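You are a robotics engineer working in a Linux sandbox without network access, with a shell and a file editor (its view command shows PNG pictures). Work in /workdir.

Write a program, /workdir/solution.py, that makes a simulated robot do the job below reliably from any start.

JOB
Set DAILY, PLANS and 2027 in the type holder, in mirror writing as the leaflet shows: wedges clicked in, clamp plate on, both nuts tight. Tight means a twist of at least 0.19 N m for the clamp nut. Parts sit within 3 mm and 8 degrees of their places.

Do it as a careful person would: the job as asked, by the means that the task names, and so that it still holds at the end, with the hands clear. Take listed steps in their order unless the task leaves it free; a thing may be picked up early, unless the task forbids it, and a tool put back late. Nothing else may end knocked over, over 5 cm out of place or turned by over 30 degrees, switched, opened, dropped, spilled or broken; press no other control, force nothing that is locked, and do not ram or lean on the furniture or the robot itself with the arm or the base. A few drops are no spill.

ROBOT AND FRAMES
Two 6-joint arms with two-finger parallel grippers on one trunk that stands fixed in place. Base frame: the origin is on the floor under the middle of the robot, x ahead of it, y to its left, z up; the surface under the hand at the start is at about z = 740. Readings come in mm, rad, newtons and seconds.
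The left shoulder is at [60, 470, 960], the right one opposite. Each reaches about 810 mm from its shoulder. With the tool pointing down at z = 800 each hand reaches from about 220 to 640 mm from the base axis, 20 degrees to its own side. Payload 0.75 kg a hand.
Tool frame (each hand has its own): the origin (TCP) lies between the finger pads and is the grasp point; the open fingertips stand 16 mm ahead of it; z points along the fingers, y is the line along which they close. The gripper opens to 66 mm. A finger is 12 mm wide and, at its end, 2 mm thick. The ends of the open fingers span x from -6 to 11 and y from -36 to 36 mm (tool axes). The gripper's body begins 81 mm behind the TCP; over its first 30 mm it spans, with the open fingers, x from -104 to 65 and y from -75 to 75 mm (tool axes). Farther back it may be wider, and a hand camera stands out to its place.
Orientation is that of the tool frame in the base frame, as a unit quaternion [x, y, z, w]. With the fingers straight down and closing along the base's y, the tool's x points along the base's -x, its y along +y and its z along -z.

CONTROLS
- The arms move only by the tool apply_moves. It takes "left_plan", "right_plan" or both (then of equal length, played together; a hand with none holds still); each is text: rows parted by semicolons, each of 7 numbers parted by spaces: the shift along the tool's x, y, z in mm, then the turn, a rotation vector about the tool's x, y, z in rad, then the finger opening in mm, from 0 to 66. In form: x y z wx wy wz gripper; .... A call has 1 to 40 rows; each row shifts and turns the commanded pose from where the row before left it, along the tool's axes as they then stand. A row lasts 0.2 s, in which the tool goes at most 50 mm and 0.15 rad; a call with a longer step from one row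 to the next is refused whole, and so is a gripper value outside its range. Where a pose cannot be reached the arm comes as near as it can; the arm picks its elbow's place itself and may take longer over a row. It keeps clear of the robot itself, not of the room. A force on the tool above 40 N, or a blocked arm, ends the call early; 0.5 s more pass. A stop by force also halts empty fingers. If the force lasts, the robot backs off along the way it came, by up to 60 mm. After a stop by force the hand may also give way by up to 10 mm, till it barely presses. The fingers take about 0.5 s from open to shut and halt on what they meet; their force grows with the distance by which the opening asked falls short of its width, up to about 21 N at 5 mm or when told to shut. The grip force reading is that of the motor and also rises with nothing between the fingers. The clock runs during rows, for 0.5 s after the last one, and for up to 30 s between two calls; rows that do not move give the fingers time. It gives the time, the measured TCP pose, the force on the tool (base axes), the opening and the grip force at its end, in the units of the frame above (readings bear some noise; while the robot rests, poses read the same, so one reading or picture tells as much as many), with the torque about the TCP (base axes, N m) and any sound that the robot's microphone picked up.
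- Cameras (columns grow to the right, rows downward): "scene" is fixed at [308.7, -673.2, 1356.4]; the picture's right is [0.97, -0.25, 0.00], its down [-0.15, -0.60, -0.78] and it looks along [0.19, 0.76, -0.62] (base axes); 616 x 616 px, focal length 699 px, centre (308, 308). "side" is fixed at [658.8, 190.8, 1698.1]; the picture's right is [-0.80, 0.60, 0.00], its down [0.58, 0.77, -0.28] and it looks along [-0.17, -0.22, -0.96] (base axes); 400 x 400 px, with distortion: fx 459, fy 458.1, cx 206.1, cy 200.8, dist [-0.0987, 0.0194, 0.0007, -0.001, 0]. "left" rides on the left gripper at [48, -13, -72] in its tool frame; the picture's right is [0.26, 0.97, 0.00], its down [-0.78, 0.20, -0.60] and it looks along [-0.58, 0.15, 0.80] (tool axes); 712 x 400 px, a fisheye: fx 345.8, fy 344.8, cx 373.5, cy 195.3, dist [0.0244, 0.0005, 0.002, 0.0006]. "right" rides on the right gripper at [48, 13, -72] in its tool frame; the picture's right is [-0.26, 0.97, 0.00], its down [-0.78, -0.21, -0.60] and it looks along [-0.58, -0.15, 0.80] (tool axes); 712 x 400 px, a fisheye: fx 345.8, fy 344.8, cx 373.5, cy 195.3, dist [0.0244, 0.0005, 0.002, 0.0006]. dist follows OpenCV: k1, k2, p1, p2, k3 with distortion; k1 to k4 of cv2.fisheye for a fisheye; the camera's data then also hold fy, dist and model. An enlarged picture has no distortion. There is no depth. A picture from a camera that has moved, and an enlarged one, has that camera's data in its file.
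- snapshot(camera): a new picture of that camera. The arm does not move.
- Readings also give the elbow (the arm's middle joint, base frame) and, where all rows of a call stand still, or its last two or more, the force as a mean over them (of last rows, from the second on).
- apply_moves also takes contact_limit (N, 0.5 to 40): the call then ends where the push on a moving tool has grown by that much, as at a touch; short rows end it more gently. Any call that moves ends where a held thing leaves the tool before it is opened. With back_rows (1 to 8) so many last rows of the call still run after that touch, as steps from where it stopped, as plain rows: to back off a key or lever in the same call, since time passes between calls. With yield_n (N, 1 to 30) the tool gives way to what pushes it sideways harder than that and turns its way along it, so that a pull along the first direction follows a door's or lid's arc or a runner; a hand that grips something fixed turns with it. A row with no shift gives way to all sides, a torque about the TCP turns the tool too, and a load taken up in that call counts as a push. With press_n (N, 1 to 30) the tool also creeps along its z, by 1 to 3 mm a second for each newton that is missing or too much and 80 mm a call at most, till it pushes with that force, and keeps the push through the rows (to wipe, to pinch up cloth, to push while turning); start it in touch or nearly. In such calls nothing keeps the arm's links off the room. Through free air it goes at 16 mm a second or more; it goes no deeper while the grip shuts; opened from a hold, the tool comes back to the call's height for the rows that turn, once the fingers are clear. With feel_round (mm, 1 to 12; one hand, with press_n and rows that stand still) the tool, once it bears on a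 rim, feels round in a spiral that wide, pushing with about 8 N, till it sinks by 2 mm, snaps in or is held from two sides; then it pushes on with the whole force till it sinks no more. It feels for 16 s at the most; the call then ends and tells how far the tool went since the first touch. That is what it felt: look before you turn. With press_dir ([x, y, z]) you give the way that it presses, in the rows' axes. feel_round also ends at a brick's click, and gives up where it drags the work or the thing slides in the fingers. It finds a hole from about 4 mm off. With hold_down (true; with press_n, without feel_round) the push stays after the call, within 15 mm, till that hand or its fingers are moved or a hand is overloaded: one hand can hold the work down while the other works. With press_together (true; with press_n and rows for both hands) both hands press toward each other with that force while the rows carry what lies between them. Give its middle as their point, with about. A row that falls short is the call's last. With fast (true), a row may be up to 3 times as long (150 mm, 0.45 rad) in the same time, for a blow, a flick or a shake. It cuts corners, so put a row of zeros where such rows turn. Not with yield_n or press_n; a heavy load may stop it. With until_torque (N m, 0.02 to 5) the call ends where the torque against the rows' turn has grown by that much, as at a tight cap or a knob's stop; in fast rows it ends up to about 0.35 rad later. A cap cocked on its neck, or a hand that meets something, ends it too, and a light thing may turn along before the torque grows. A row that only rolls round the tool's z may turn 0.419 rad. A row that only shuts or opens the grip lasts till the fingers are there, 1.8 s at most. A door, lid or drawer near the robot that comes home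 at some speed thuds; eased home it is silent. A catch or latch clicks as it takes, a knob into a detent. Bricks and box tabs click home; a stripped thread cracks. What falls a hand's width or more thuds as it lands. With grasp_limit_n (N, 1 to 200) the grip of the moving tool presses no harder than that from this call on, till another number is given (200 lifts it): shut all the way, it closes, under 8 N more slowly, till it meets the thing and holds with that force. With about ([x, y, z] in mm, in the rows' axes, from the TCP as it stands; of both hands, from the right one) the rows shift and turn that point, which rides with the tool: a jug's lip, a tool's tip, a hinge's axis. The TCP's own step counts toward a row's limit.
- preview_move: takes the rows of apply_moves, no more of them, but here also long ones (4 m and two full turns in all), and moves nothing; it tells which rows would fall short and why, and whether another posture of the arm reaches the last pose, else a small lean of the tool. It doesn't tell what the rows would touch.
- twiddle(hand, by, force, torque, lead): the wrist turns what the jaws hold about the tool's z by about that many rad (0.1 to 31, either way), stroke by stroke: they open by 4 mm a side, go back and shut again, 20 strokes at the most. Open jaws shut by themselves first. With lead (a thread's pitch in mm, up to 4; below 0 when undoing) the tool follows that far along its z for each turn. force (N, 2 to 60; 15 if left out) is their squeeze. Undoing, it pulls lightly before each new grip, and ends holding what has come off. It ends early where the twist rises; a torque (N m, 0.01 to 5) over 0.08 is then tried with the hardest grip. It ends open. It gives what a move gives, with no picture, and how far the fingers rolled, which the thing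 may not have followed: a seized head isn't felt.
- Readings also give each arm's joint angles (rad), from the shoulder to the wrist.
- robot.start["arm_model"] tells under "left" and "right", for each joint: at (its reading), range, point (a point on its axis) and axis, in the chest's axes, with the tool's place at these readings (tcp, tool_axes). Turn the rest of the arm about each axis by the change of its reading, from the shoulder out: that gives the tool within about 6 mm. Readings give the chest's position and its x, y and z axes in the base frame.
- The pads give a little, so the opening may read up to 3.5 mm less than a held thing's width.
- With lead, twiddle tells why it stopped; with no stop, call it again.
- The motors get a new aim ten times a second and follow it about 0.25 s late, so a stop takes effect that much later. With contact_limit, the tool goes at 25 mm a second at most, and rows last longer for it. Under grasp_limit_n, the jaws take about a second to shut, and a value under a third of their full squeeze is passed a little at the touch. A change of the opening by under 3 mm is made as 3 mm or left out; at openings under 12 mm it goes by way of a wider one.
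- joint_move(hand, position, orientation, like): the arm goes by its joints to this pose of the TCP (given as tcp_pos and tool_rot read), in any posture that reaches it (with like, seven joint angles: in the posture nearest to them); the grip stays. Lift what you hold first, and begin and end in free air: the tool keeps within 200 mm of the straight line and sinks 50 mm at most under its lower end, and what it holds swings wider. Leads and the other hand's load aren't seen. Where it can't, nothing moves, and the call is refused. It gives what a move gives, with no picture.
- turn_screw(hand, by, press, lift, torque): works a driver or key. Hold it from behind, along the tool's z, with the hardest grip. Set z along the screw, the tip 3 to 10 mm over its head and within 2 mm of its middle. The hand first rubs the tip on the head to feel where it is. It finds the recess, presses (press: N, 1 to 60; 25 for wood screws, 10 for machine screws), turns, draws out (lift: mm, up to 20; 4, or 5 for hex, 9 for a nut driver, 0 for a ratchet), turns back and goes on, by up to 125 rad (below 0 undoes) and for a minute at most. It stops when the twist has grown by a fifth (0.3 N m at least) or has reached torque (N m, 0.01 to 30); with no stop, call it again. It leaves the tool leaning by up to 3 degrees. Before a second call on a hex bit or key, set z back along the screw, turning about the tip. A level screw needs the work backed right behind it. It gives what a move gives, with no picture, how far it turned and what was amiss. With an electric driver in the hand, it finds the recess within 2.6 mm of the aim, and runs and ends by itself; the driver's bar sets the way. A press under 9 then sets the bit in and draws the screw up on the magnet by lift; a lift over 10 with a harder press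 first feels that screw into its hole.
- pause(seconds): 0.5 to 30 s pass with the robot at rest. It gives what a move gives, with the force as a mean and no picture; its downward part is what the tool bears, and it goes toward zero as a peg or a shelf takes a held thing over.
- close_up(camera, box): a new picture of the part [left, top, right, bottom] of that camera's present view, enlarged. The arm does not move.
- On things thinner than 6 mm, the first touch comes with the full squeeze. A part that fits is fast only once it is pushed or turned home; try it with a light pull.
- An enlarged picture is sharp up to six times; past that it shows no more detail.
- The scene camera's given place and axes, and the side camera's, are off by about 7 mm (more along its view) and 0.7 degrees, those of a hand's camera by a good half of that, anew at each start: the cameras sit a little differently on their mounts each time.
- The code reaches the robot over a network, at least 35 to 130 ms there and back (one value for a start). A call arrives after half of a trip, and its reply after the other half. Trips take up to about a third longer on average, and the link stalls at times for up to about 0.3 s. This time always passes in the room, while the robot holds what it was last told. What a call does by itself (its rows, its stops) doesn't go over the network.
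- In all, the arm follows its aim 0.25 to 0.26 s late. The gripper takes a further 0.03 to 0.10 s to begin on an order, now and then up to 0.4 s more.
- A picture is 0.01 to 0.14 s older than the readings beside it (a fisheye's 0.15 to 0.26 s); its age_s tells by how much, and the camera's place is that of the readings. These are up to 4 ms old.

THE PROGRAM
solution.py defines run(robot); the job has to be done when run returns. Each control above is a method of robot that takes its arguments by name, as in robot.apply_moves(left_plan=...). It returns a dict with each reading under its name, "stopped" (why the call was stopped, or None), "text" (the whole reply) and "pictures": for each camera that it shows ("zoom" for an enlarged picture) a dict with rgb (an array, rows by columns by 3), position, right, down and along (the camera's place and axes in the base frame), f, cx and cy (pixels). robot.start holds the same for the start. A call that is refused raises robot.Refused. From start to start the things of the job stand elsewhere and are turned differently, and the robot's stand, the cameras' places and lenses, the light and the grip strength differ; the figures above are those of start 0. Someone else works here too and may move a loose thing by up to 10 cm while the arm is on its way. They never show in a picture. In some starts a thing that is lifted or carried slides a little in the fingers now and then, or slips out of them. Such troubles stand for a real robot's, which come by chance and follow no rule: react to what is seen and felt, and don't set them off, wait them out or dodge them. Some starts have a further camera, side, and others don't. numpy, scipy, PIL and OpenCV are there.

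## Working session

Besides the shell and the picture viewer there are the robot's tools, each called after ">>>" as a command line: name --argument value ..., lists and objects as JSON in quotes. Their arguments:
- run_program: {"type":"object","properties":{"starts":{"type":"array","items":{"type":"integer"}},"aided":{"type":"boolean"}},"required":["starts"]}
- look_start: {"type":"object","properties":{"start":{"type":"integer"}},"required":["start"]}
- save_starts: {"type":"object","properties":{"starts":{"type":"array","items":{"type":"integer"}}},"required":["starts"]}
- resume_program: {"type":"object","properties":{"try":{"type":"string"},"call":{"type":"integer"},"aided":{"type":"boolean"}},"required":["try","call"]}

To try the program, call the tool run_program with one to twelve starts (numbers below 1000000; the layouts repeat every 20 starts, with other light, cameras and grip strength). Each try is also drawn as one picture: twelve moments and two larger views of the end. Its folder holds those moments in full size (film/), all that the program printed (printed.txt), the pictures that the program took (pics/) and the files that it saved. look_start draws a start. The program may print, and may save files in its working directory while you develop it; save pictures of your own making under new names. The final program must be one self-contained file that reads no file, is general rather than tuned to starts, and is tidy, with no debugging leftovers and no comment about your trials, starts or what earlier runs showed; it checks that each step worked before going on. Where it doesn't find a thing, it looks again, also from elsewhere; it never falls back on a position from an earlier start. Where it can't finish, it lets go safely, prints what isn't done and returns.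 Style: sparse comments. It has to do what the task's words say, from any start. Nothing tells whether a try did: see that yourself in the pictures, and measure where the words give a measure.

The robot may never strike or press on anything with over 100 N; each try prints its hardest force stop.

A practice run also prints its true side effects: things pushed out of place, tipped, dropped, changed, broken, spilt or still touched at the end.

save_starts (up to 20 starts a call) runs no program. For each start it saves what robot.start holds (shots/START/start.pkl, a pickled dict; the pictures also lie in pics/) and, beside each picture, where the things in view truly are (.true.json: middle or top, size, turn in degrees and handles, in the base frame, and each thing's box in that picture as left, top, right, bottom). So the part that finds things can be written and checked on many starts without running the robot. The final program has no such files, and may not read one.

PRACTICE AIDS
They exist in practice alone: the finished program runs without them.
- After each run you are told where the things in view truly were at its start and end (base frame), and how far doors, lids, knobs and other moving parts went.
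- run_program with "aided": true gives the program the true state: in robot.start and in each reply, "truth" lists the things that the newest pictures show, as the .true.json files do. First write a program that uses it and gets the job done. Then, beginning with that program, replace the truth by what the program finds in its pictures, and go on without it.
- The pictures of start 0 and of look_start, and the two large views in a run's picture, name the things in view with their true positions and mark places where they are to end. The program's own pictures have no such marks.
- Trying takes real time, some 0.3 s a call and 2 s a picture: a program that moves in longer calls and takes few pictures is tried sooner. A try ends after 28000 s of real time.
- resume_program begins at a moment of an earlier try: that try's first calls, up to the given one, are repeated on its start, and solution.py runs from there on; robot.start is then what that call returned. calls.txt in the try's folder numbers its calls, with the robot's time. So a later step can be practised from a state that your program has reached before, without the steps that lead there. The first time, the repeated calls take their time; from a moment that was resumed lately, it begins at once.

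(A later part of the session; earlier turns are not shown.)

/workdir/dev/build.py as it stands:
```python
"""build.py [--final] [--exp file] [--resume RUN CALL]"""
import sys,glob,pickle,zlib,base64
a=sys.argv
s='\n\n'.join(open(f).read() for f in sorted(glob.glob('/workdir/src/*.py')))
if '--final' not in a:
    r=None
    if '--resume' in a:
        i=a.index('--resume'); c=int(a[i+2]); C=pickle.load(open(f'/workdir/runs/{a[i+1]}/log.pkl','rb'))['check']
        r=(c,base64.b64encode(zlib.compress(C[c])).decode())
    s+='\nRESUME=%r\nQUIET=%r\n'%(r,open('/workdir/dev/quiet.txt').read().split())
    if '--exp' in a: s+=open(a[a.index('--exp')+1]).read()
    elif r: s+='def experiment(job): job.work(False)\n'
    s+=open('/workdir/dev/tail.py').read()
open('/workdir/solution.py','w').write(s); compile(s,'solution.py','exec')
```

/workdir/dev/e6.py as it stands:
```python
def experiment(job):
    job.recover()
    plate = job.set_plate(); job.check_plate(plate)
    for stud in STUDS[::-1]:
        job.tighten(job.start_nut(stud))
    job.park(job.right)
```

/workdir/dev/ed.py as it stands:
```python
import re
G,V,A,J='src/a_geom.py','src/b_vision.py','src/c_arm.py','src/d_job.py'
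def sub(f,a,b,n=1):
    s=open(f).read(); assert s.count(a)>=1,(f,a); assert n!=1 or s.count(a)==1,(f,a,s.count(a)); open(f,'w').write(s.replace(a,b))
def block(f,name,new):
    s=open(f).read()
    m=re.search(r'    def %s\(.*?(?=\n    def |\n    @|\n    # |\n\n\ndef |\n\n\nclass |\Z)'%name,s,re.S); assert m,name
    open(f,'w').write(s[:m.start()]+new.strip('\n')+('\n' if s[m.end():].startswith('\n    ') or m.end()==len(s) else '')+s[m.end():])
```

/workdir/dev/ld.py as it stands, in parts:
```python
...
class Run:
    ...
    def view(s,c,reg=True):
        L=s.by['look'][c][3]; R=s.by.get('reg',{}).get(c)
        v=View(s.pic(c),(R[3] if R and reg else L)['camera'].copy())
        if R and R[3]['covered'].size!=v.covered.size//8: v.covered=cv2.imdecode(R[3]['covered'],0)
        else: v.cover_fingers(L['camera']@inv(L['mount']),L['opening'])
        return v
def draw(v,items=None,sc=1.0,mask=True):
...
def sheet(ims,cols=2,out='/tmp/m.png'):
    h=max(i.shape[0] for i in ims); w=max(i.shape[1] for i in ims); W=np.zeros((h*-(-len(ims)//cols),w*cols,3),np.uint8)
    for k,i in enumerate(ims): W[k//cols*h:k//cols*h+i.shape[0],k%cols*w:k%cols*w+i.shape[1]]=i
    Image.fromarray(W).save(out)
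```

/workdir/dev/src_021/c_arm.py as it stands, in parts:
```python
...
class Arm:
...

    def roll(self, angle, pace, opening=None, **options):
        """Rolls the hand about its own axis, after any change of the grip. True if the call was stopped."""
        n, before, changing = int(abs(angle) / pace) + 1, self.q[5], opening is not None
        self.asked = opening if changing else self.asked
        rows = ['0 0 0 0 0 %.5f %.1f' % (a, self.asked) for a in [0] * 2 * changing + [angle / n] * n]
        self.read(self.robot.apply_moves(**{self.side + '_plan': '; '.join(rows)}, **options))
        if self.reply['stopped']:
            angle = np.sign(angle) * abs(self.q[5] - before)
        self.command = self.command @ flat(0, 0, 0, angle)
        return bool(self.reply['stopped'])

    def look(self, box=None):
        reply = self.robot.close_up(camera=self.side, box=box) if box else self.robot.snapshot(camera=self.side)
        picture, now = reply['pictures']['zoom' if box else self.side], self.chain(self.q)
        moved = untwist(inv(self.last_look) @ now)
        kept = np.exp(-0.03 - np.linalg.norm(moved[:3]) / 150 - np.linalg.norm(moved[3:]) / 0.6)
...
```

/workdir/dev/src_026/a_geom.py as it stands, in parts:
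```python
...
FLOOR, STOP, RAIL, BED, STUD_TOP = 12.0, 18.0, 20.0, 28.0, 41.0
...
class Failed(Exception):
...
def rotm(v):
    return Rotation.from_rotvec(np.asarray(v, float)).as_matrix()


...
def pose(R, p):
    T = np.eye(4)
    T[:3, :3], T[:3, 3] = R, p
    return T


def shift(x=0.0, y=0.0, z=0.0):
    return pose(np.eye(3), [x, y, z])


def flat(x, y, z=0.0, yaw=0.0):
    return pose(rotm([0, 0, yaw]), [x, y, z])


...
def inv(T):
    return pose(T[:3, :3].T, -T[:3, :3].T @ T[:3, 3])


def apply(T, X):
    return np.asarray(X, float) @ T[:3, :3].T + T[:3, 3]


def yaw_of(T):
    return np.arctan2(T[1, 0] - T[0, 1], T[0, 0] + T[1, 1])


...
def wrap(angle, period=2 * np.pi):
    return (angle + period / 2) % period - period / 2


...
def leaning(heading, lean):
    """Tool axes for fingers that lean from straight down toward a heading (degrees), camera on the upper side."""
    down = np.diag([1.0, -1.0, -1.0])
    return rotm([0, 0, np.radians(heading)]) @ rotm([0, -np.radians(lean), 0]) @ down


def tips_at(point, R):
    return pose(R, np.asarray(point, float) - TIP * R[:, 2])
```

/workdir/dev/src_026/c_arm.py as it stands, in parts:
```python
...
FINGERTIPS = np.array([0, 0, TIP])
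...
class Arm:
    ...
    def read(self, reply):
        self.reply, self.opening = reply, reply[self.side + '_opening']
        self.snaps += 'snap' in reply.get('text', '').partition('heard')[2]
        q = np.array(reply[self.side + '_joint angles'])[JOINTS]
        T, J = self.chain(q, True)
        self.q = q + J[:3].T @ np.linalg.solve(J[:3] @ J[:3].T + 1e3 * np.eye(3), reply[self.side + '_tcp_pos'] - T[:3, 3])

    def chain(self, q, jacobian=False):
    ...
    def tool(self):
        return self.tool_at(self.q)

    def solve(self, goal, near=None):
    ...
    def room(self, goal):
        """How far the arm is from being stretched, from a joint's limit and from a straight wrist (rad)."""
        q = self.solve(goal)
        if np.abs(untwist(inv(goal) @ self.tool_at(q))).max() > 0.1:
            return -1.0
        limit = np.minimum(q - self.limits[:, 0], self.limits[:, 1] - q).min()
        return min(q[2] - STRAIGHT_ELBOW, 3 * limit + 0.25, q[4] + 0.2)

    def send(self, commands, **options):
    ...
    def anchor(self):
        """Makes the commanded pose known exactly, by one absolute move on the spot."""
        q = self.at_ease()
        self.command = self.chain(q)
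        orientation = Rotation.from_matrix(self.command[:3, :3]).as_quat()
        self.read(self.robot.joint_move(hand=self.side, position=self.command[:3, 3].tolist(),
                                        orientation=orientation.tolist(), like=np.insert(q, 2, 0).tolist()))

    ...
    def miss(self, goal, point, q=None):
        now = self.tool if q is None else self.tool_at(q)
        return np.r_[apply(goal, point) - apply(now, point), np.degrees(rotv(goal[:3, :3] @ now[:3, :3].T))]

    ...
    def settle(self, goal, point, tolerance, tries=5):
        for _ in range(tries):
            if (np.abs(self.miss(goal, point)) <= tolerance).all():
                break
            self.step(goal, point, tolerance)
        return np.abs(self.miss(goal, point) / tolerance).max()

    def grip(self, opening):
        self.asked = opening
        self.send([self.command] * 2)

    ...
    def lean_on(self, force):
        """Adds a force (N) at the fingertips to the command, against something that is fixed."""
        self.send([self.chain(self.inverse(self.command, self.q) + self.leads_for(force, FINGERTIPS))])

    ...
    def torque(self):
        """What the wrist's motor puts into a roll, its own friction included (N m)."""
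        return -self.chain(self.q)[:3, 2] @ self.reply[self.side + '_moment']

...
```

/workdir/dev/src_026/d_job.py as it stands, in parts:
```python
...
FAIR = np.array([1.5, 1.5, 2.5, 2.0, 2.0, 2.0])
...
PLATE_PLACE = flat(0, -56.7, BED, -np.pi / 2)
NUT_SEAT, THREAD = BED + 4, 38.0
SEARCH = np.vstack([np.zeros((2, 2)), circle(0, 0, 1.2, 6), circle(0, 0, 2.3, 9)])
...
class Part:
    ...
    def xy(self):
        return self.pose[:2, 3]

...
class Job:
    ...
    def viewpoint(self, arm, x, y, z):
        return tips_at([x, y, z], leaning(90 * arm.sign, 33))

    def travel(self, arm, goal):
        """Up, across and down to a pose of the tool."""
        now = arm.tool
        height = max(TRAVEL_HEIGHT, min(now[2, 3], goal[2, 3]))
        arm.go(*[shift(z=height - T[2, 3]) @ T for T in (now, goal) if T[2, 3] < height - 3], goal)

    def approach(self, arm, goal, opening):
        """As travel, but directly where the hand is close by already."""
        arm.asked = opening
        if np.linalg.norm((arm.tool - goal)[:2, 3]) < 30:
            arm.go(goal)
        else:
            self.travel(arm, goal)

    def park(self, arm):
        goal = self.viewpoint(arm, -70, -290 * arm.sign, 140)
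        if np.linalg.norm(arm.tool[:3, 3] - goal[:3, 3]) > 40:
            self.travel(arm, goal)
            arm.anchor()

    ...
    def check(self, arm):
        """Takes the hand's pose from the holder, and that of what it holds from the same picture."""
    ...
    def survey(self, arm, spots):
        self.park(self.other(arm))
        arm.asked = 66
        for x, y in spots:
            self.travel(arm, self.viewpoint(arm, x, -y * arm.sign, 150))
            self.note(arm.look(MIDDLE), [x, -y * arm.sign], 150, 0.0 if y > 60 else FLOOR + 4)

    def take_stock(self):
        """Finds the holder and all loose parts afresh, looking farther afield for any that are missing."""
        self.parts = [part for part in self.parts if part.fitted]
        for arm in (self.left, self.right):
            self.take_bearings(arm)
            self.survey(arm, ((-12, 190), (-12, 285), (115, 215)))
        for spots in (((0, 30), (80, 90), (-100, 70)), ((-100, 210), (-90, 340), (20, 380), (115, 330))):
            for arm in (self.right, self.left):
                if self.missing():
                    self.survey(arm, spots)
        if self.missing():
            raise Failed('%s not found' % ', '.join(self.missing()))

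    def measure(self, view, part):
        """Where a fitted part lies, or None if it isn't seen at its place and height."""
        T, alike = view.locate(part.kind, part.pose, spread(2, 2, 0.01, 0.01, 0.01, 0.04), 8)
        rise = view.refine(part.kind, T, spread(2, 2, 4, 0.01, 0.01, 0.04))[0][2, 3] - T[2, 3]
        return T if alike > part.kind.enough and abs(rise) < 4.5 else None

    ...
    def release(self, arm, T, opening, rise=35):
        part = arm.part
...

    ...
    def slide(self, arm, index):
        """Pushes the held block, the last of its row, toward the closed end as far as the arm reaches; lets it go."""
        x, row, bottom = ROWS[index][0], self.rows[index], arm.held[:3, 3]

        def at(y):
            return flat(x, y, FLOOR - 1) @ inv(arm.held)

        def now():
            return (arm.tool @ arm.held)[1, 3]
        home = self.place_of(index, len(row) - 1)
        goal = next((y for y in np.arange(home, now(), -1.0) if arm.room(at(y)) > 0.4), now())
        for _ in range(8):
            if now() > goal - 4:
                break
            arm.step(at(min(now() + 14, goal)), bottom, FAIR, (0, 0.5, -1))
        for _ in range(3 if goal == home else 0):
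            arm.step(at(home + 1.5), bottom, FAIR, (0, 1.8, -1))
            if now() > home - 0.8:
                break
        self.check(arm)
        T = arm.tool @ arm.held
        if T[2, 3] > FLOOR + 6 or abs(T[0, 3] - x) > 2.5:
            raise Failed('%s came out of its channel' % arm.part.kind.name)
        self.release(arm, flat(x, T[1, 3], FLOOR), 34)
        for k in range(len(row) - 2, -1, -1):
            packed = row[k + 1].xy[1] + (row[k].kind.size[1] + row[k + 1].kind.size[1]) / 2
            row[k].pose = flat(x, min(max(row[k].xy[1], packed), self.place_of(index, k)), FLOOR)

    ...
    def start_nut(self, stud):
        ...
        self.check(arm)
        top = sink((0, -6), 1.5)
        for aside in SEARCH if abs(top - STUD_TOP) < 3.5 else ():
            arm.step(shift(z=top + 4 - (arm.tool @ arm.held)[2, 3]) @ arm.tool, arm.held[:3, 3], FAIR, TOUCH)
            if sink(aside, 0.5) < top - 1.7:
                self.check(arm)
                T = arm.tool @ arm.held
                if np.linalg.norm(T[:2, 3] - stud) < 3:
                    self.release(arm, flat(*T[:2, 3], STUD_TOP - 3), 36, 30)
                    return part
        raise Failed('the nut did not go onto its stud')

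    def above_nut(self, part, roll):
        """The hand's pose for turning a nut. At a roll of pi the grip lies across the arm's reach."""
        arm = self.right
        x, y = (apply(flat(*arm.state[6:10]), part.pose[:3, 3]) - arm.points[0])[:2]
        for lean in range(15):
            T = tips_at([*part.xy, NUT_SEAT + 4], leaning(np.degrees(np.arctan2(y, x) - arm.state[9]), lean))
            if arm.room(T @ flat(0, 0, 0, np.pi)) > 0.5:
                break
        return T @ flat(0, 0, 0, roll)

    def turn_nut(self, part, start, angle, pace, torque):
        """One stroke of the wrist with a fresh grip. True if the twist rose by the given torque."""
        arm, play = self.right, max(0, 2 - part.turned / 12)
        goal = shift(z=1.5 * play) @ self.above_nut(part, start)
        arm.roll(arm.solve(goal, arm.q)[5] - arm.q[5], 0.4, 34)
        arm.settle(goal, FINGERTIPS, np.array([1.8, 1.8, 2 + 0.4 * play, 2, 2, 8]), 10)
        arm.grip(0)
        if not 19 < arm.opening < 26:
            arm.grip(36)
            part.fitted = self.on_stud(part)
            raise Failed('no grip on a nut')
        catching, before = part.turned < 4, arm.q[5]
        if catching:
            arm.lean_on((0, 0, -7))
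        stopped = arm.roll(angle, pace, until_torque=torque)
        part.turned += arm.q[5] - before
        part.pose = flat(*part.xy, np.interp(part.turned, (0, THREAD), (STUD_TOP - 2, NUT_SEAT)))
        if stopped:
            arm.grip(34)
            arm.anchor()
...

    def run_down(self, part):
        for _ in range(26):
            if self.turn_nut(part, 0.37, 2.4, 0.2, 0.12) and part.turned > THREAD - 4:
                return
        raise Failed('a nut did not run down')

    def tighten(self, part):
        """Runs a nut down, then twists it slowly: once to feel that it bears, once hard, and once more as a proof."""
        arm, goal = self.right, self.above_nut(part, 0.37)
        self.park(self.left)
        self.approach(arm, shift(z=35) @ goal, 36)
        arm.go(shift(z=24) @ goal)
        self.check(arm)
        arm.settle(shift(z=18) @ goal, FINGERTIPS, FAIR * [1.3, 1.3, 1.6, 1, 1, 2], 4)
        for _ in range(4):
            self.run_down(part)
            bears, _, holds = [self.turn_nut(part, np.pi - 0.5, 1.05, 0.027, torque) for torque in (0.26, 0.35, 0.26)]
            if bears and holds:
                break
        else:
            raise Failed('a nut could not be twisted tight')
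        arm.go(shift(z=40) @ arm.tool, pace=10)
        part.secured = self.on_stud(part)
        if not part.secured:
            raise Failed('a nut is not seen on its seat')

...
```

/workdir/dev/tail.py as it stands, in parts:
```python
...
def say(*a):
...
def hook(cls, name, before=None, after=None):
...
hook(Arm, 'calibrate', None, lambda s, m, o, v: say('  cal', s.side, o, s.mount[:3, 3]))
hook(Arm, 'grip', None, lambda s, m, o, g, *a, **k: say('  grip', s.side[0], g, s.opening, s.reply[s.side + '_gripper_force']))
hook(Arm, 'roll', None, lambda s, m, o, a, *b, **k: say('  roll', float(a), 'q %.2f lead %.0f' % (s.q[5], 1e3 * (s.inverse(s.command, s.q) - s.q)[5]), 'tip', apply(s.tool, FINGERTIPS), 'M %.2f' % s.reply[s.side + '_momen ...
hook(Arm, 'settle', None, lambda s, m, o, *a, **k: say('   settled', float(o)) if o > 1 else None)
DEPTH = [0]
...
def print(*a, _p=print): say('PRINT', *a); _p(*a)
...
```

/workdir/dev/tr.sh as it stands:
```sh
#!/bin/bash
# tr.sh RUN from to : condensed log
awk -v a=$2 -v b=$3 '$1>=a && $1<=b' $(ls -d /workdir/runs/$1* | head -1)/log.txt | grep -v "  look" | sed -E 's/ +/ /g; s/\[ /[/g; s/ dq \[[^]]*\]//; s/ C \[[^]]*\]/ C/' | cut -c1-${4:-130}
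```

```bash
cd /workdir && grep -h ">>" runs/026_start3[279]/log.txt | sed -E 's/^ *[0-9]+ +//; s/row [0-9]+/row N/; s/[0-9]+\.[0-9]+/X/g' | cut -c1-330 | sort | uniq -c | sort -rn | head -12; dev/tr.sh 026_start37 718 736 170
```

```text
      9 >> apply_moves None heard: snap
      5 >> apply_moves stopped in row N (right hand): the torque grew by the amount asked; the commanded pose is now the measured one stopped in row 3 (right hand): the torque grew by the amount asked; the commanded pose is now the measured one
      5 >> apply_moves stopped in row N (right hand): the torque grew by the amount asked; the commanded pose is now the measured one stopped in row 20 (right hand): the torque grew by the amount asked; the commanded pose is now the measured one
      2 >> apply_moves stopped in row N (right hand): the torque grew by the amount asked; the commanded pose is now the measured one stopped in row 7 (right hand): the torque grew by the amount asked; the commanded pose is now the measured one
      2 >> apply_moves stopped in row N (right hand): the torque grew by the amount asked; the commanded pose is now the measured one stopped in row 4 (right hand): the torque grew by the amount asked; the commanded pose is now the measured one
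      2 >> apply_moves stopped in row N (right hand): the held thing left the tool; the commanded pose is now the measured one stopped in row 5 (right hand): the held thing left the tool; the commanded pose is now the measured one
      1 >> apply_moves stopped in row N (right hand): the torque grew by the amount asked; the commanded pose is now the measured one stopped in row 6 (right hand): the torque grew by the amount asked; the commanded pose is now the measured one
      1 >> apply_moves stopped in row N (right hand): the torque grew by the amount asked; the commanded pose is now the measured one stopped in row 29 (right hand): the torque grew by the amount asked; the commanded pose is now the measured one
      1 >> apply_moves stopped in row N (right hand): the torque grew by the amount asked; the commanded pose is now the measured one stopped in row 23 (right hand): the torque grew by the amount asked; the commanded pose is now the measured one
      1 >> apply_moves stopped in row N (right hand): the torque grew by the amount asked; the commanded pose is now the measured one stopped in row 19 (right hand): the torque grew by the amount asked; the commanded pose is now the measured one
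      1 >> apply_moves stopped in row N (right hand): the torque grew by the amount asked; the commanded pose is now the measured one stopped in row 15 (right hand): the torque grew by the amount asked; the commanded pose is now the measured one
      1 >> apply_moves stopped in row N (right hand): the torque grew by the amount asked; the commanded pose is now the measured one stopped in row 14 (right hand): the torque grew by the amount asked; the commanded pose is now the measured one
 718 == turn_nut nut 2.64 1.05 0.03 0.26
 719 roll 1.62 q -0.50 lead 9 tip [-43.1 -71.0 36.7] M 0.06 34.20
 720 grip r 0 21.20 32.90
 721 >> apply_moves stopped in row 7 (right hand): the torque grew by the amount asked; the commanded pose is now the measured one stopped in row 7 (right hand): the torq
 721 roll 1.05 q -0.34 lead 3 tip [-44.1 -70.5 36.6] M 0.00 21.50
 722 grip r 34 34.50 0.00
 723 == turn_nut nut 2.64 1.05 0.03 0.35
 724 roll -0.15 q -0.49 lead -3 tip [-44.3 -70.6 36.7] M -0.05 34.50
 725 grip r 0 21.50 32.70
 726 >> apply_moves stopped in row 7 (right hand): the torque grew by the amount asked; the commanded pose is now the measured one stopped in row 7 (right hand): the torq
 726 roll 1.05 q -0.34 lead -1 tip [-43.9 -70.2 36.7] M -0.07 21.50
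 727 grip r 34 34.50 0.10
 728 == turn_nut nut 2.64 1.05 0.03 0.26
 729 roll -0.15 q -0.49 lead -8 tip [-44.5 -69.5 36.6] M -0.03 34.50
 730 grip r 0 21.80 33.50
 731 >> apply_moves stopped in row 6 (right hand): the torque grew by the amount asked; the commanded pose is now the measured one stopped in row 6 (right hand): the torq
 731 roll 1.05 q -0.36 lead -6 tip [-44.1 -69.9 36.6] M -0.04 21.20
 732 grip r 34 34.20 0.10
 734 mv r 7 tip [-44.7 -70.9 75.0] err [-0.9 -0.7 -1.6]
 734 == on_stud nut
 735 mv r 24 tip [35.6 -74.7 86.3] err [0.9 0.3 1.3]
 736 reg r True 217 0.74 d [-0.1 1.5 0.2] [0.2 -0.0 0.2]
 736 fit nut [-43.4 -70.9 32.0] [-0.0 -0.0 0.0] moved [0.7 -0.2 -0.0] 0.84
 736 fit nut [-43.5 -70.9 31.9] [-0.0 -0.1 0.0] moved [-0.1 0.0 -0.1] 0.84
 736 == start_nut (44.0, -70.7)
 736 == pick right nut
```

```bash
cd /workdir && cat > /tmp/e1.py <<'EOF'
exec(open('dev/ed.py').read())
block(A,'roll','''
    def roll(self, angle, pace, opening=None, **options):
        """Rolls the hand about its own axis, after any change of the grip. Returns why the call was stopped, if it was."""
        n, changing = int(abs(angle) / pace) + 1, opening not in (None, self.asked)
        self.asked = opening or self.asked
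        rows = ['0 0 0 0 0 %.5f %.1f' % (a, self.asked) for a in [0] * 2 * changing + [angle / n] * n]
        self.read(self.robot.apply_moves(**{self.side + '_plan': '; '.join(rows)}, **options))
        self.command = self.chain(self.q) if self.reply['stopped'] else self.command @ flat(0, 0, 0, angle)
        return self.reply['stopped'] or ''

    def lift_off(self, opening, rise):
        self.asked = opening
        self.send([self.command] * 3 + [shift(z=rise * k / 4) @ self.command for k in (1, 2, 3, 4, 4)])
        self.anchor()
''')
block(J,'above_nut','''
    def above_nut(self, part, roll):
        """The hand's pose for turning a nut. At no roll the grip lies across the arm's reach."""
        arm = self.right
        x, y = (apply(flat(*arm.state[6:10]), part.pose[:3, 3]) - arm.points[0])[:2]
        for lean in range(15):
            R = leaning(np.degrees(np.arctan2(y, x) - arm.state[9]), lean) @ rotm([0, 0, np.pi])
            T = tips_at([*part.xy, NUT_SEAT + 4 + lean / 7], R)
            if arm.room(T) > 0.5:
                break
        return T @ flat(0, 0, 0, roll)

    def grip_nut(self, part, roll):
        arm, play = self.right, max(0, 2 - part.turned / 12)
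        goal = shift(z=1.4 * play) @ self.above_nut(part, roll)
        for _ in range(3):
            if arm.roll(arm.solve(goal)[5] - arm.q[5], 0.4, 34) or np.hypot(*arm.miss(goal, FINGERTIPS)[:2]) > 6:
                arm.lift_off(34, max(0, goal[2, 3] + 24 - arm.tool[2, 3]))
            if arm.tool[2, 3] > goal[2, 3] + 10:
                arm.settle(shift(z=22) @ goal, FINGERTIPS, FAIR * 2, 2)
                self.check(arm)
                arm.settle(shift(z=16) @ goal, FINGERTIPS, FAIR * [1.3, 1.3, 1.6, 1, 1, 2], 4)
            arm.settle(goal, FINGERTIPS, np.array([1.8, 1.8, 2 + 0.4 * play, 2, 2, 4]), 10)
            arm.grip(0)
            if 19 < arm.opening < 26:
                return
            arm.lift_off(34, 26)
        raise Failed('no grip on a nut')
''')
block(J,'turn_nut','''
    def turn_nut(self, part, start, angle, pace, torque, press=0):
        """One stroke of the wrist with a fresh grip. Returns how far it got, and whether the twist rose by the torque."""
        arm = self.right
        self.grip_nut(part, start)
        before = arm.q[5]
        if press:
            arm.lean_on((0, 0, -press))
        stopped = arm.roll(angle, pace, until_torque=torque)
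        turn = arm.q[5] - before
        part.turned += turn
        if stopped or np.linalg.norm(apply(arm.tool, FINGERTIPS)[:2] - part.xy) > 4:
            arm.lift_off(34, 26)
        elif press:
            arm.lean_on((0, 0, press))
        return turn, 'torque' in stopped
''')
block(J,'run_down','''
    def run_down(self, part):
        """Spins a nut until it bears, and returns the wrist's roll at which the fingers lie on its flats."""
        for k in range(26):
            turn, bears = self.turn_nut(part, -2.77, 2.4, 0.2, 0.12, 7 * (k < 2))
            if bears and turn < 1.2 and part.turned > THREAD - 4:
                return turn - 2.77
        raise Failed('a nut did not run down')

    def twist_nut(self, part, flats):
        """Short, slow strokes, until two in a row have met more than the torque that is wanted."""
        met = 0
        for k in range(10):
            start = wrap(flats + 0.07, np.pi / 4) - 0.15
            turn, bears = self.turn_nut(part, start, 0.45, 0.02, 0.33 if k < 5 else 0.26)
            flats, met = start + turn, met + 1 if bears else 0
            if met == 2:
                return True
        return False
''')
block(J,'tighten','''
    def tighten(self, part):
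        arm = self.right
        self.park(self.left)
        self.approach(arm, shift(z=35) @ self.above_nut(part, -2.77), 34)
        if not any(self.twist_nut(part, self.run_down(part)) for _ in range(2)):
            raise Failed('a nut could not be twisted tight')
        part.secured = self.on_stud(part, NUT_SEAT)
        if not part.secured:
            raise Failed('a nut is not seen on its seat')
''')
block(J,'on_stud','''
    def on_stud(self, part, height):
        arm, part.pose = self.right, flat(*part.xy, height)
        for y in (-75, -95, -60):
            self.travel(arm, self.viewpoint(arm, -0.8 * part.xy[0], y, 85))
            if self.measure(self.check(arm), part) is not None:
                return True
        return False
''')
sub(J,"self.release(arm, flat(*T[:2, 3], STUD_TOP - 3), 36, 30)","self.release(arm, flat(*T[:2, 3], NUT_SEAT + 3.5), 36, 30)")
sub(J,"""            self.survey(arm, ((-12, 190), (-12, 285), (115, 215)))
""","""            self.survey(arm, ((-12, 190), (-12, 285), (115, 215)))
        for part in [p for p in self.parts if p.kind.name == 'nut' and p.fitted and not p.secured]:
            if not self.on_stud(part, NUT_SEAT + 3.5):
                self.parts.remove(part)
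""")
EOF
python3 /tmp/e1.py && grep -n "T\[:2, 3\] - stud" -A3 src/d_job.py; grep -h "fit nut" runs/026_start3[2789]/log.txt | awk '$0 ~ /-7[0-9]\.[0-9] +(3|4)/' | cut -c1-110 | tail -30
```

```text
535:                if np.linalg.norm(T[:2, 3] - stud) < 3:
536-                    self.release(arm, flat(*T[:2, 3], NUT_SEAT + 3.5), 36, 30)
537-                    return part
538-        raise Failed('the nut did not go onto its stud')
 715   fit nut [ 43.6 -71.0  38.4] [-0.1  0.7 -0.2] moved [ 0.1  0.1 -0.1] 0.86
 836   fit nut [ 43.6 -71.7  32.0] [-0.0 -0.1 -0.0] moved [-0.0  0.1  0.0] 0.86
 836   fit nut [ 42.8 -71.9  33.8] [-0.0 -0.2 -0.0] moved [-0.8 -0.2  1.8] 0.85
 635   fit nut [-44.0 -77.2  47.9] [-0.7 -1.0 -0.7] moved [-0.0  0.0 -0.3] 0.74
 645   fit nut [-43.4 -70.7  38.1] [ 0.7 -1.2 -0.8] moved [-0.6 -0.0  0.3] 0.77
 736   fit nut [-43.4 -70.9  32.0] [-0.0 -0.0  0.0] moved [ 0.7 -0.2 -0.0] 0.84
 736   fit nut [-43.5 -70.9  31.9] [-0.0 -0.1  0.0] moved [-0.1  0.0 -0.1] 0.84
 762   fit nut [ 43.8 -70.6  38.8] [1.3 1.4 2.8] moved [ 0.3 -0.4 -0.2] 0.87
 861   fit nut [ 43.6 -71.3  32.0] [ 0.0 -0.0  0.0] moved [0.5 0.1 0.0] 0.89
 861   fit nut [ 42.8 -71.4  33.7] [ 0.1 -0.0  0.0] moved [-0.8 -0.1  1.7] 0.88
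 505   fit nut [-43.2 -76.6  47.8] [-1.3 -0.0 -0.3] moved [-0.0 -0.0 -0.0] 0.89
 516   fit nut [-44.0 -70.8  37.8] [0.2 0.3 0.4] moved [0.0 0.1 0.0] 0.90
 607   fit nut [-43.7 -71.0  32.0] [-0.0  0.0  0.0] moved [ 0.3 -0.2 -0.0] 0.84
 607   fit nut [-43.7 -71.0  32.1] [-0.0  0.0  0.0] moved [ 0.0 -0.0  0.1] 0.84
 618   fit nut [ 43.7 -75.8  49.0] [-0.5 -0.9  0.1] moved [-0.0 -0.0 -0.0] 0.91
 632   fit nut [ 44.0 -70.6  38.3] [ 2.2 -0.2  1.9] moved [ 0.1  0.0 -0.1] 0.91
 730   fit nut [ 42.5 -72.1  32.0] [0.0 0.0 0.0] moved [ 1.4 -2.2  0.0] 0.00
 730   fit nut [ 42.6 -72.1  32.0] [0.0 0.0 0.0] moved [ 0.0 -0.1  0.0] 0.00
 732   fit nut [ 43.0 -72.0  32.0] [ 0.1 -0.1  0.0] moved [ 0.4 -0.0  0.0] 0.85
 732   fit nut [ 42.2 -72.3  33.6] [ 0.2 -0.1  0.0] moved [-0.7 -0.3  1.6] 0.85
 792   fit nut [ 43.3 -71.8  32.0] [ 0.0 -0.1 -0.0] moved [0.1 0.2 0.0] 0.80
 792   fit nut [ 42.8 -71.9  33.1] [ 0.0 -0.1 -0.0] moved [-0.5 -0.2  1.1] 0.80
 578   fit nut [-44.1 -75.3  49.0] [-1.2  0.2 -0.4] moved [-0.0 -0.0 -0.0] 0.77
 587   fit nut [-43.9 -70.8  37.8] [-0.8 -0.5 -2.0] moved [-0.3  0.1 -0.2] 0.81
 674   fit nut [-43.8 -71.1  32.0] [-0.0  0.0  0.0] moved [ 0.7 -0.2 -0.0] 0.85
 674   fit nut [-43.8 -71.1  32.0] [-0.0  0.0  0.0] moved [ 0.0 -0.0  0.0] 0.85
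 684   fit nut [ 44.1 -76.0  47.3] [-1.5  0.3 -0.6] moved [-0.1  0.0 -0.3] 0.90
 729   fit nut [ 43.5 -71.3  38.4] [-0.5  1.0  1.4] moved [-0.1 -0.2 -0.0] 0.86
 827   fit nut [ 43.3 -71.6  32.0] [-0.0 -0.1  0.0] moved [0.5 0.4 0.0] 0.88
 827   fit nut [ 42.5 -71.8  33.9] [ 0.0 -0.1  0.0] moved [-0.8 -0.3  1.9] 0.87
```

```bash
cd /workdir && cat > /tmp/e1.py <<'EOF'
exec(open('dev/ed.py').read())
block(J,'turn_nut','''
    def turn_nut(self, part, start, angle, pace, torque, press=0):
        """One stroke of the wrist with a fresh grip. Returns the roll at its end, and whether the twist rose by the torque."""
        arm = self.right
        self.grip_nut(part, start)
        before = arm.q[5]
        if press:
            arm.lean_on((0, 0, -press))
        stopped = arm.roll(angle, pace, until_torque=torque)
        part.turned += arm.q[5] - before
        end = yaw_of(inv(self.above_nut(part, 0)) @ arm.tool)
        if stopped or np.linalg.norm(apply(arm.tool, FINGERTIPS)[:2] - part.xy) > 4:
            arm.lift_off(34, 26)
        elif press:
            arm.lean_on((0, 0, press))
        return end, 'torque' in stopped
''')
block(J,'run_down','''
    def run_down(self, part):
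        """Spins a nut until it bears, and returns a roll at which the fingers lie on its flats."""
        for k in range(26):
            end, bears = self.turn_nut(part, FIRST_ROLL, 2.4, 0.2, 0.12, 7 * (k < 2))
            if bears and end < FIRST_ROLL + 1.2 and part.turned > THREAD - 4:
                return end
        raise Failed('a nut did not run down')
''')
block(J,'twist_nut','''
    def twist_nut(self, part, flats):
        """Short, slow strokes from flat to flat, until two in a row have met well over the torque that is wanted."""
        met = 0
        for k in range(10):
            start = wrap(flats + 0.07, np.pi / 4) - 0.15
            flats, bears = self.turn_nut(part, start, 0.45, 0.02, 0.33 if k < 5 else 0.26)
            met = met + 1 if bears else 0
            if met == 2:
                return True
        return False
''')
block(J,'tighten','''
    def tighten(self, part):
        arm = self.right
        self.park(self.left)
        self.approach(arm, shift(z=35) @ self.above_nut(part, FIRST_ROLL), 34)
        if not any(self.twist_nut(part, self.run_down(part)) for _ in range(2)):
            raise Failed('a nut could not be twisted tight')
        part.pose = flat(*part.xy, NUT_SEAT)
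        part.secured = self.on_stud(part, 4.5)
        if not part.secured:
            raise Failed('a nut is not seen on its seat')
''')
block(J,'on_stud','''
    def on_stud(self, part, slack):
        arm = self.right
        for y in (-75, -95, -60):
            self.travel(arm, self.viewpoint(arm, -0.8 * part.xy[0], y, 85))
            if self.measure(self.check(arm), part, slack) is not None:
                return True
        return False
''')
sub(J,"def measure(self, view, part):","def measure(self, view, part, slack=4.5):")
sub(J,"abs(rise) < 4.5","abs(rise) < slack")
sub(J,"self.on_stud(part, NUT_SEAT + 3.5)","self.on_stud(part, 9)")
sub(J,"self.release(arm, flat(*T[:2, 3], NUT_SEAT + 3.5), 36, 30)","self.release(arm, flat(*stud, NUT_SEAT + 3.5), 36, 30)")
sub(J,"""                T = arm.tool @ arm.held
                if np.linalg.norm(T[:2, 3] - stud) < 3:""","""                if np.linalg.norm((arm.tool @ arm.held)[:2, 3] - stud) < 3:""")
sub(J,"NUT_SEAT, THREAD = BED + 4, 38.0","NUT_SEAT, THREAD, FIRST_ROLL = BED + 4, 38.0, -2.77")
EOF
python3 /tmp/e1.py && cat >> dev/tail.py <<'EOF'
EOF
sed -i 's/^free_hands wedge_row above_nut/free_hands wedge_row above_nut grip_nut/' dev/quiet.txt
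python3 - <<'EOF'
s=open('/workdir/dev/tail.py').read()
s=s.replace("hook(Arm, 'settle',","hook(Arm, 'lift_off', None, lambda s, m, o, *a: say('  lift tip', apply(s.tool, FINGERTIPS)))\nhook(Arm, 'settle',")
s=s.replace("say('  grip', s.side[0], g, s.opening, s.reply[s.side + '_gripper_force'])","say('  grip', s.side[0], g, s.opening, s.reply[s.side + '_gripper_force'], apply(s.tool, FINGERTIPS))")
open('/workdir/dev/tail.py','w').write(s)
EOF
python3 dev/build.py --exp dev/e6.py && python3 -c "import solution"
```

```text
(no output)
```

```bash
cd /workdir && cat dev/off.py; cat dev/ld.py | head -70; grep -n "PRINT" runs/026_start33/log.txt | cut -c1-120; grep -n "PRINT" runs/026_start34/log.txt | cut -c1-120; grep -n "PRINT" runs/026_start36/log.txt | cut -c1-120
```

```text
exec(open('/workdir/dev/ld.py').read())
import zlib, base64
RESUME=None; QUIET=[]
_t=open('/workdir/dev/tail.py').read()
exec(_t[_t.index('def dump(job)'):_t.index('def mark(name)')])
class Fake:
    def __init__(s,start): s.start=start
def offline(run,call):
    r=Run(run); c=max(k for k,e in r.by['call'].items() if k<=call and 'left_opening' in e[4])
    return r,load(r.check[call],Fake(r.by['call'][c][4]))
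import sys,pickle,time,glob,json,os
from PIL import Image
for _f in sorted(glob.glob('/workdir/src/*.py')): exec(compile(open(_f).read(),_f,'exec'))
np.set_printoptions(precision=1,suppress=True,linewidth=200,floatmode='fixed')
class Run:
    def __init__(s,name):
        s.dir=sorted(glob.glob('/workdir/runs/%s*'%name))[0]; D=pickle.load(open(s.dir+'/log.pkl','rb')); s.log,s.check=D['log'],D['check']
        fs=[f for f in sorted(glob.glob(s.dir+'/pics/*.png'),key=lambda f:int(os.path.basename(f).split('_')[0])) if not os.path.basename(f).startswith('000_')]
        cs=[e[1] for e in s.log if e[0]=='call' and e[2] in('snapshot','close_up')]
        s.file=dict(zip(cs[::-1],fs[::-1])); s.by={}
        for e in s.log: s.by.setdefault(e[0],{})[e[1]]=e
    def pic(s,c):
        f=s.file[c]; p=json.load(open(f[:-4]+'.json')); p['rgb']=np.array(Image.open(f).convert('RGB')); return p
    def view(s,c,reg=True):
        L=s.by['look'][c][3]; R=s.by.get('reg',{}).get(c)
        v=View(s.pic(c),(R[3] if R and reg else L)['camera'].copy())
        if R and R[3]['covered'].size!=v.covered.size//8: v.covered=cv2.imdecode(R[3]['covered'],0)
        else: v.cover_fingers(L['camera']@inv(L['mount']),L['opening'])
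        return v
def draw(v,items=None,sc=1.0,mask=True):
    im=v.picture['rgb'].copy()
    if mask: im[cv2.morphologyEx(v.covered,cv2.MORPH_GRADIENT,np.ones((2,2),np.uint8))>0]=(0,0,255)
    im=cv2.resize(im,None,fx=sc,fy=sc,interpolation=cv2.INTER_CUBIC)
    if items is None: items=[(HOLDER.X[HOLDER.in_sight(v.camera[:3,3])],np.eye(4))]
    for X,T in items:
        for u in v.pixels(X,T):
            if np.abs(u).max()<3000: cv2.circle(im,tuple(int(round(a)) for a in ((u+.5)*sc-.5)*8),6,(0,255,0),-1,cv2.LINE_AA,3)
    return im
def sheet(ims,cols=2,out='/tmp/m.png'):
    h=max(i.shape[0] for i in ims); w=max(i.shape[1] for i in ims); W=np.zeros((h*-(-len(ims)//cols),w*cols,3),np.uint8)
    for k,i in enumerate(ims): W[k//cols*h:k//cols*h+i.shape[0],k%cols*w:k%cols*w+i.shape[1]]=i
    Image.fromarray(W).save(out)
268: 167 PRINT Trouble: N is not where it was
922: 616 PRINT Trouble: the holder is not where it was
963: 651 PRINT Trouble: the type holder was not found
995: 678 PRINT Trouble: the type holder was not found
998: 682 PRINT Not done: tightening the nuts
122:  74 PRINT Trouble: I is not where it was
1079: 734 PRINT Trouble: the holder is not where it was
1164: 799 PRINT Trouble: nut not found
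1410: 992 PRINT Trouble: a pose is out of reach
1475:1040 PRINT Trouble: no grip on a nut
1531:1080 PRINT Trouble: no grip on a nut
1534:1084 PRINT Not done: tightening the nuts
215: 141 PRINT Trouble: a pose was out of reach
474: 307 PRINT Trouble: stopped in row 5 (left hand): the held thing left the tool; the commanded pose is now the measur
524: 338 PRINT Trouble: stopped in row 6 (left hand): the held thing left the tool; the commanded pose is now the measur
693: 436 PRINT Trouble: stopped in row 6 (right hand): the held thing left the tool; the commanded pose is now the measu
1254: 835 PRINT Trouble: a pose is out of reach
1342: 901 PRINT Trouble: no grip on a nut
1418: 958 PRINT Trouble: nut not found
1421: 962 PRINT Not done: tightening the nuts
```

```bash
cd /workdir && dev/tr.sh 026_start33 614 652 120 | head -50; python3 - <<'EOF'
exec(open('/workdir/dev/off.py').read())
r=Run('026_start33')
cs=[c for c in r.by['look'] if 614<c<652]
print(cs)
sheet([draw(r.view(c),None,0.6) for c in cs[:12]],3)
EOF
```

```text
 615 mv r 52 tip [36.0 -71.7 92.4] err [1.1 3.3 7.4]
 616 reg r False 26 0.07 d [0.0 0.0 0.0] [0.0 0.0 0.0]
 616 PRINT Trouble: the holder is not where it was
 617 == recover
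 619 == take_stock
 619 == take_bearings left
 620 mv r 14 tip [-72.7 -288.4 140.8] err [-2.7 1.6 0.8]
 622 mv l 15 tip [0.7 16.2 112.5] err [0.7 1.2 2.5]
 623 reg l False 100 0.12 d [0.0 0.0 0.0] [0.0 0.0 0.0]
 624 mv l 5 tip [-9.2 30.7 169.4] err [0.8 0.7 -0.6]
 626 mv l 6 tip [-39.8 -40.3 170.4] err [0.2 -0.3 0.4]
 628 mv l 9 tip [-29.4 110.4 170.5] err [0.6 0.4 0.5]
 630 mv l 8 tip [0.8 16.2 100.3] err [0.8 1.2 0.3]
 631 reg l True 474 0.93 d [-1.3 0.2 0.5] [-0.1 -0.1 -0.1]
 631 == survey left ((-12, 190), (-12, 285), (115, 215))
 632 mv l 11 tip [-10.6 189.4 150.0] err [1.4 -0.6 0.0]
 633 det 7 [-49.8 59.2 0.1] 1 0.96; K [-12.4 317.6 0.2] 8 0.98
 634 mv l 7 tip [-10.6 284.9 150.3] err [1.4 -0.1 0.3]
 635 det K [-12.9 316.9 0.1] 8 0.98
 636 mv l 12 tip [114.9 215.0 151.2] err [-0.1 -0.0 1.2]
 637 == take_bearings right
 638 mv l 14 tip [-69.0 289.5 140.5] err [1.0 -0.5 0.5]
 640 mv r 15 tip [-40.6 16.5 106.4] err [-40.6 31.5 -3.6]
 641 reg r False 119 0.15 d [0.0 0.0 0.0] [0.0 0.0 0.0]
 642 mv r 6 tip [-9.5 -31.5 172.8] err [0.5 -1.5 2.8]
 644 mv r 6 tip [-78.9 67.5 166.5] err [-38.9 27.5 -3.5]
 646 mv r 11 tip [-31.7 -107.4 173.6] err [-1.7 2.6 3.6]
 648 mv r 8 tip [49.2 -80.2 168.9] err [-0.8 -0.2 -1.1]
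 650 mv r 10 tip [-127.3 18.5 169.6] err [-27.3 18.5 -0.4]
 651 PRINT Trouble: the type holder was not found
 652 == recover
[616, 623, 625, 627, 629, 631, 633, 635, 637, 641, 643, 645, 647, 649, 651]
```

View /tmp/m.png

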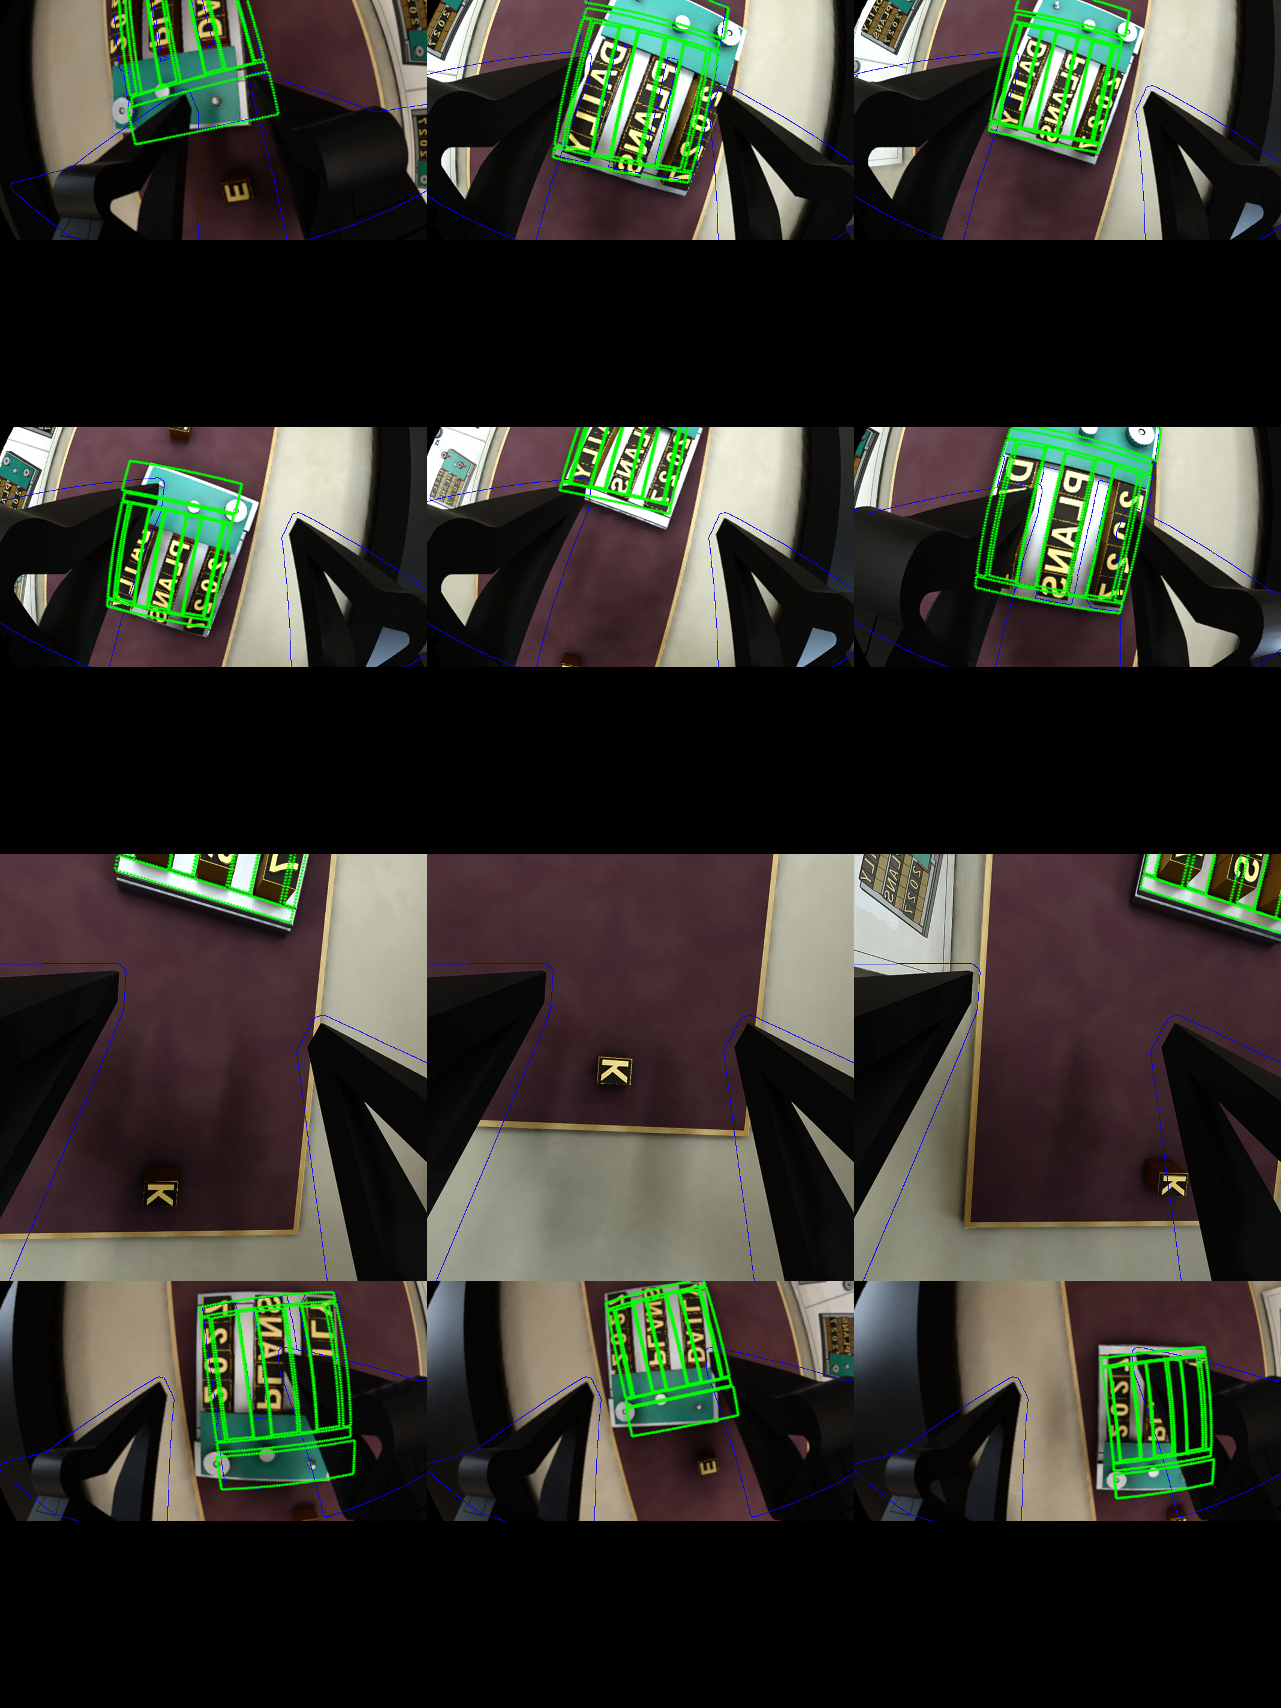

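```bash
cd /workdir && python3 - <<'EOF'
exec(open('/workdir/dev/ld.py').read())
r=Run('026_start33')
for c in (560,590,600,605,610,615,640,644,650):
    k=max(x for x,e in r.by['follow'].items() if x<=c and e[2]=='right'); e=r.by['follow'][k][3]
    print(k,np.round(e['rising']*1e3).astype(int),np.round(e['falling']*1e3).astype(int))
import glob
R={'right':[],'left':[]}
for d in ('026_start32','026_start37','026_start38','026_start39','026_start22','026_start25'):
    r=Run(d); L=[int(l.split()[0]) for l in open(r.dir+'/log.txt') if '== tighten' in l][0]
    for c,e in r.by['follow'].items():
        if c<L: R[e[2]].append(np.r_[e[3]['rising'],e[3]['falling']]*1e3)
for s in R:
    for p in (0,2,50,98,100): print(s,p,np.round(np.percentile(R[s],p,axis=0)).astype(int))
EOF
```

```text
560 [  6 -13  -3   6   2   1] [ -8 -44 -15   2  -4  -9]
590 [  6 -14  -3   6   2   2] [ -8 -45 -15   1  -4  -9]
596 [  6 -14  -2   6   2   2] [ -8 -45 -15   1  -4  -8]
605 [ 30 -14  -2  16   2   2] [ -8 -45 -15   1  -5  -7]
610 [ 70 -10  -2  29   9   1] [ -8 -45 -15   1  -5  -8]
615 [86 -4 -2 37 13  1] [ -8 -45 -15   1  -5  -8]
640 [86 -4  0 29  9  2] [ -8 -43 -15   2  -5  -8]
644 [78 -5  0 29  4  3] [ -6 -41 -16   2  -5  -8]
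650 [70 -9 -1 23  3  6] [ -6 -38 -17   0  -5  -8]
right 0 [  2 -19 -14  -1  -4  -1 -14 -48 -27  -8  -8 -10]
right 2 [  2 -17 -11   0  -2   1 -13 -46 -26  -5  -8 -10]
right 50 [  5 -10  -4   5   2   5  -7 -38 -18   0  -3  -5]
right 98 [  8  -3   5   9   7   8  -4 -30 -10   3   2  -1]
right 100 [  8   1   7  10   8   9  -3 -29  -8   5   4   0]
left 0 [  2 -18 -10   0  -3   0 -12 -45 -23  -7 -13  -9]
left 2 [  3 -15  -9   2  -2   2 -10 -44 -23  -5 -11  -8]
left 50 [  5 -11  -4   5   3   5  -7 -39 -18  -1  -3  -3]
left 98 [  8  -6   1   9   5   9  -4 -35 -12   3   0   0]
left 100 [  9  -4   2  10   6   9  -3 -33  -9   4   2   3]
```

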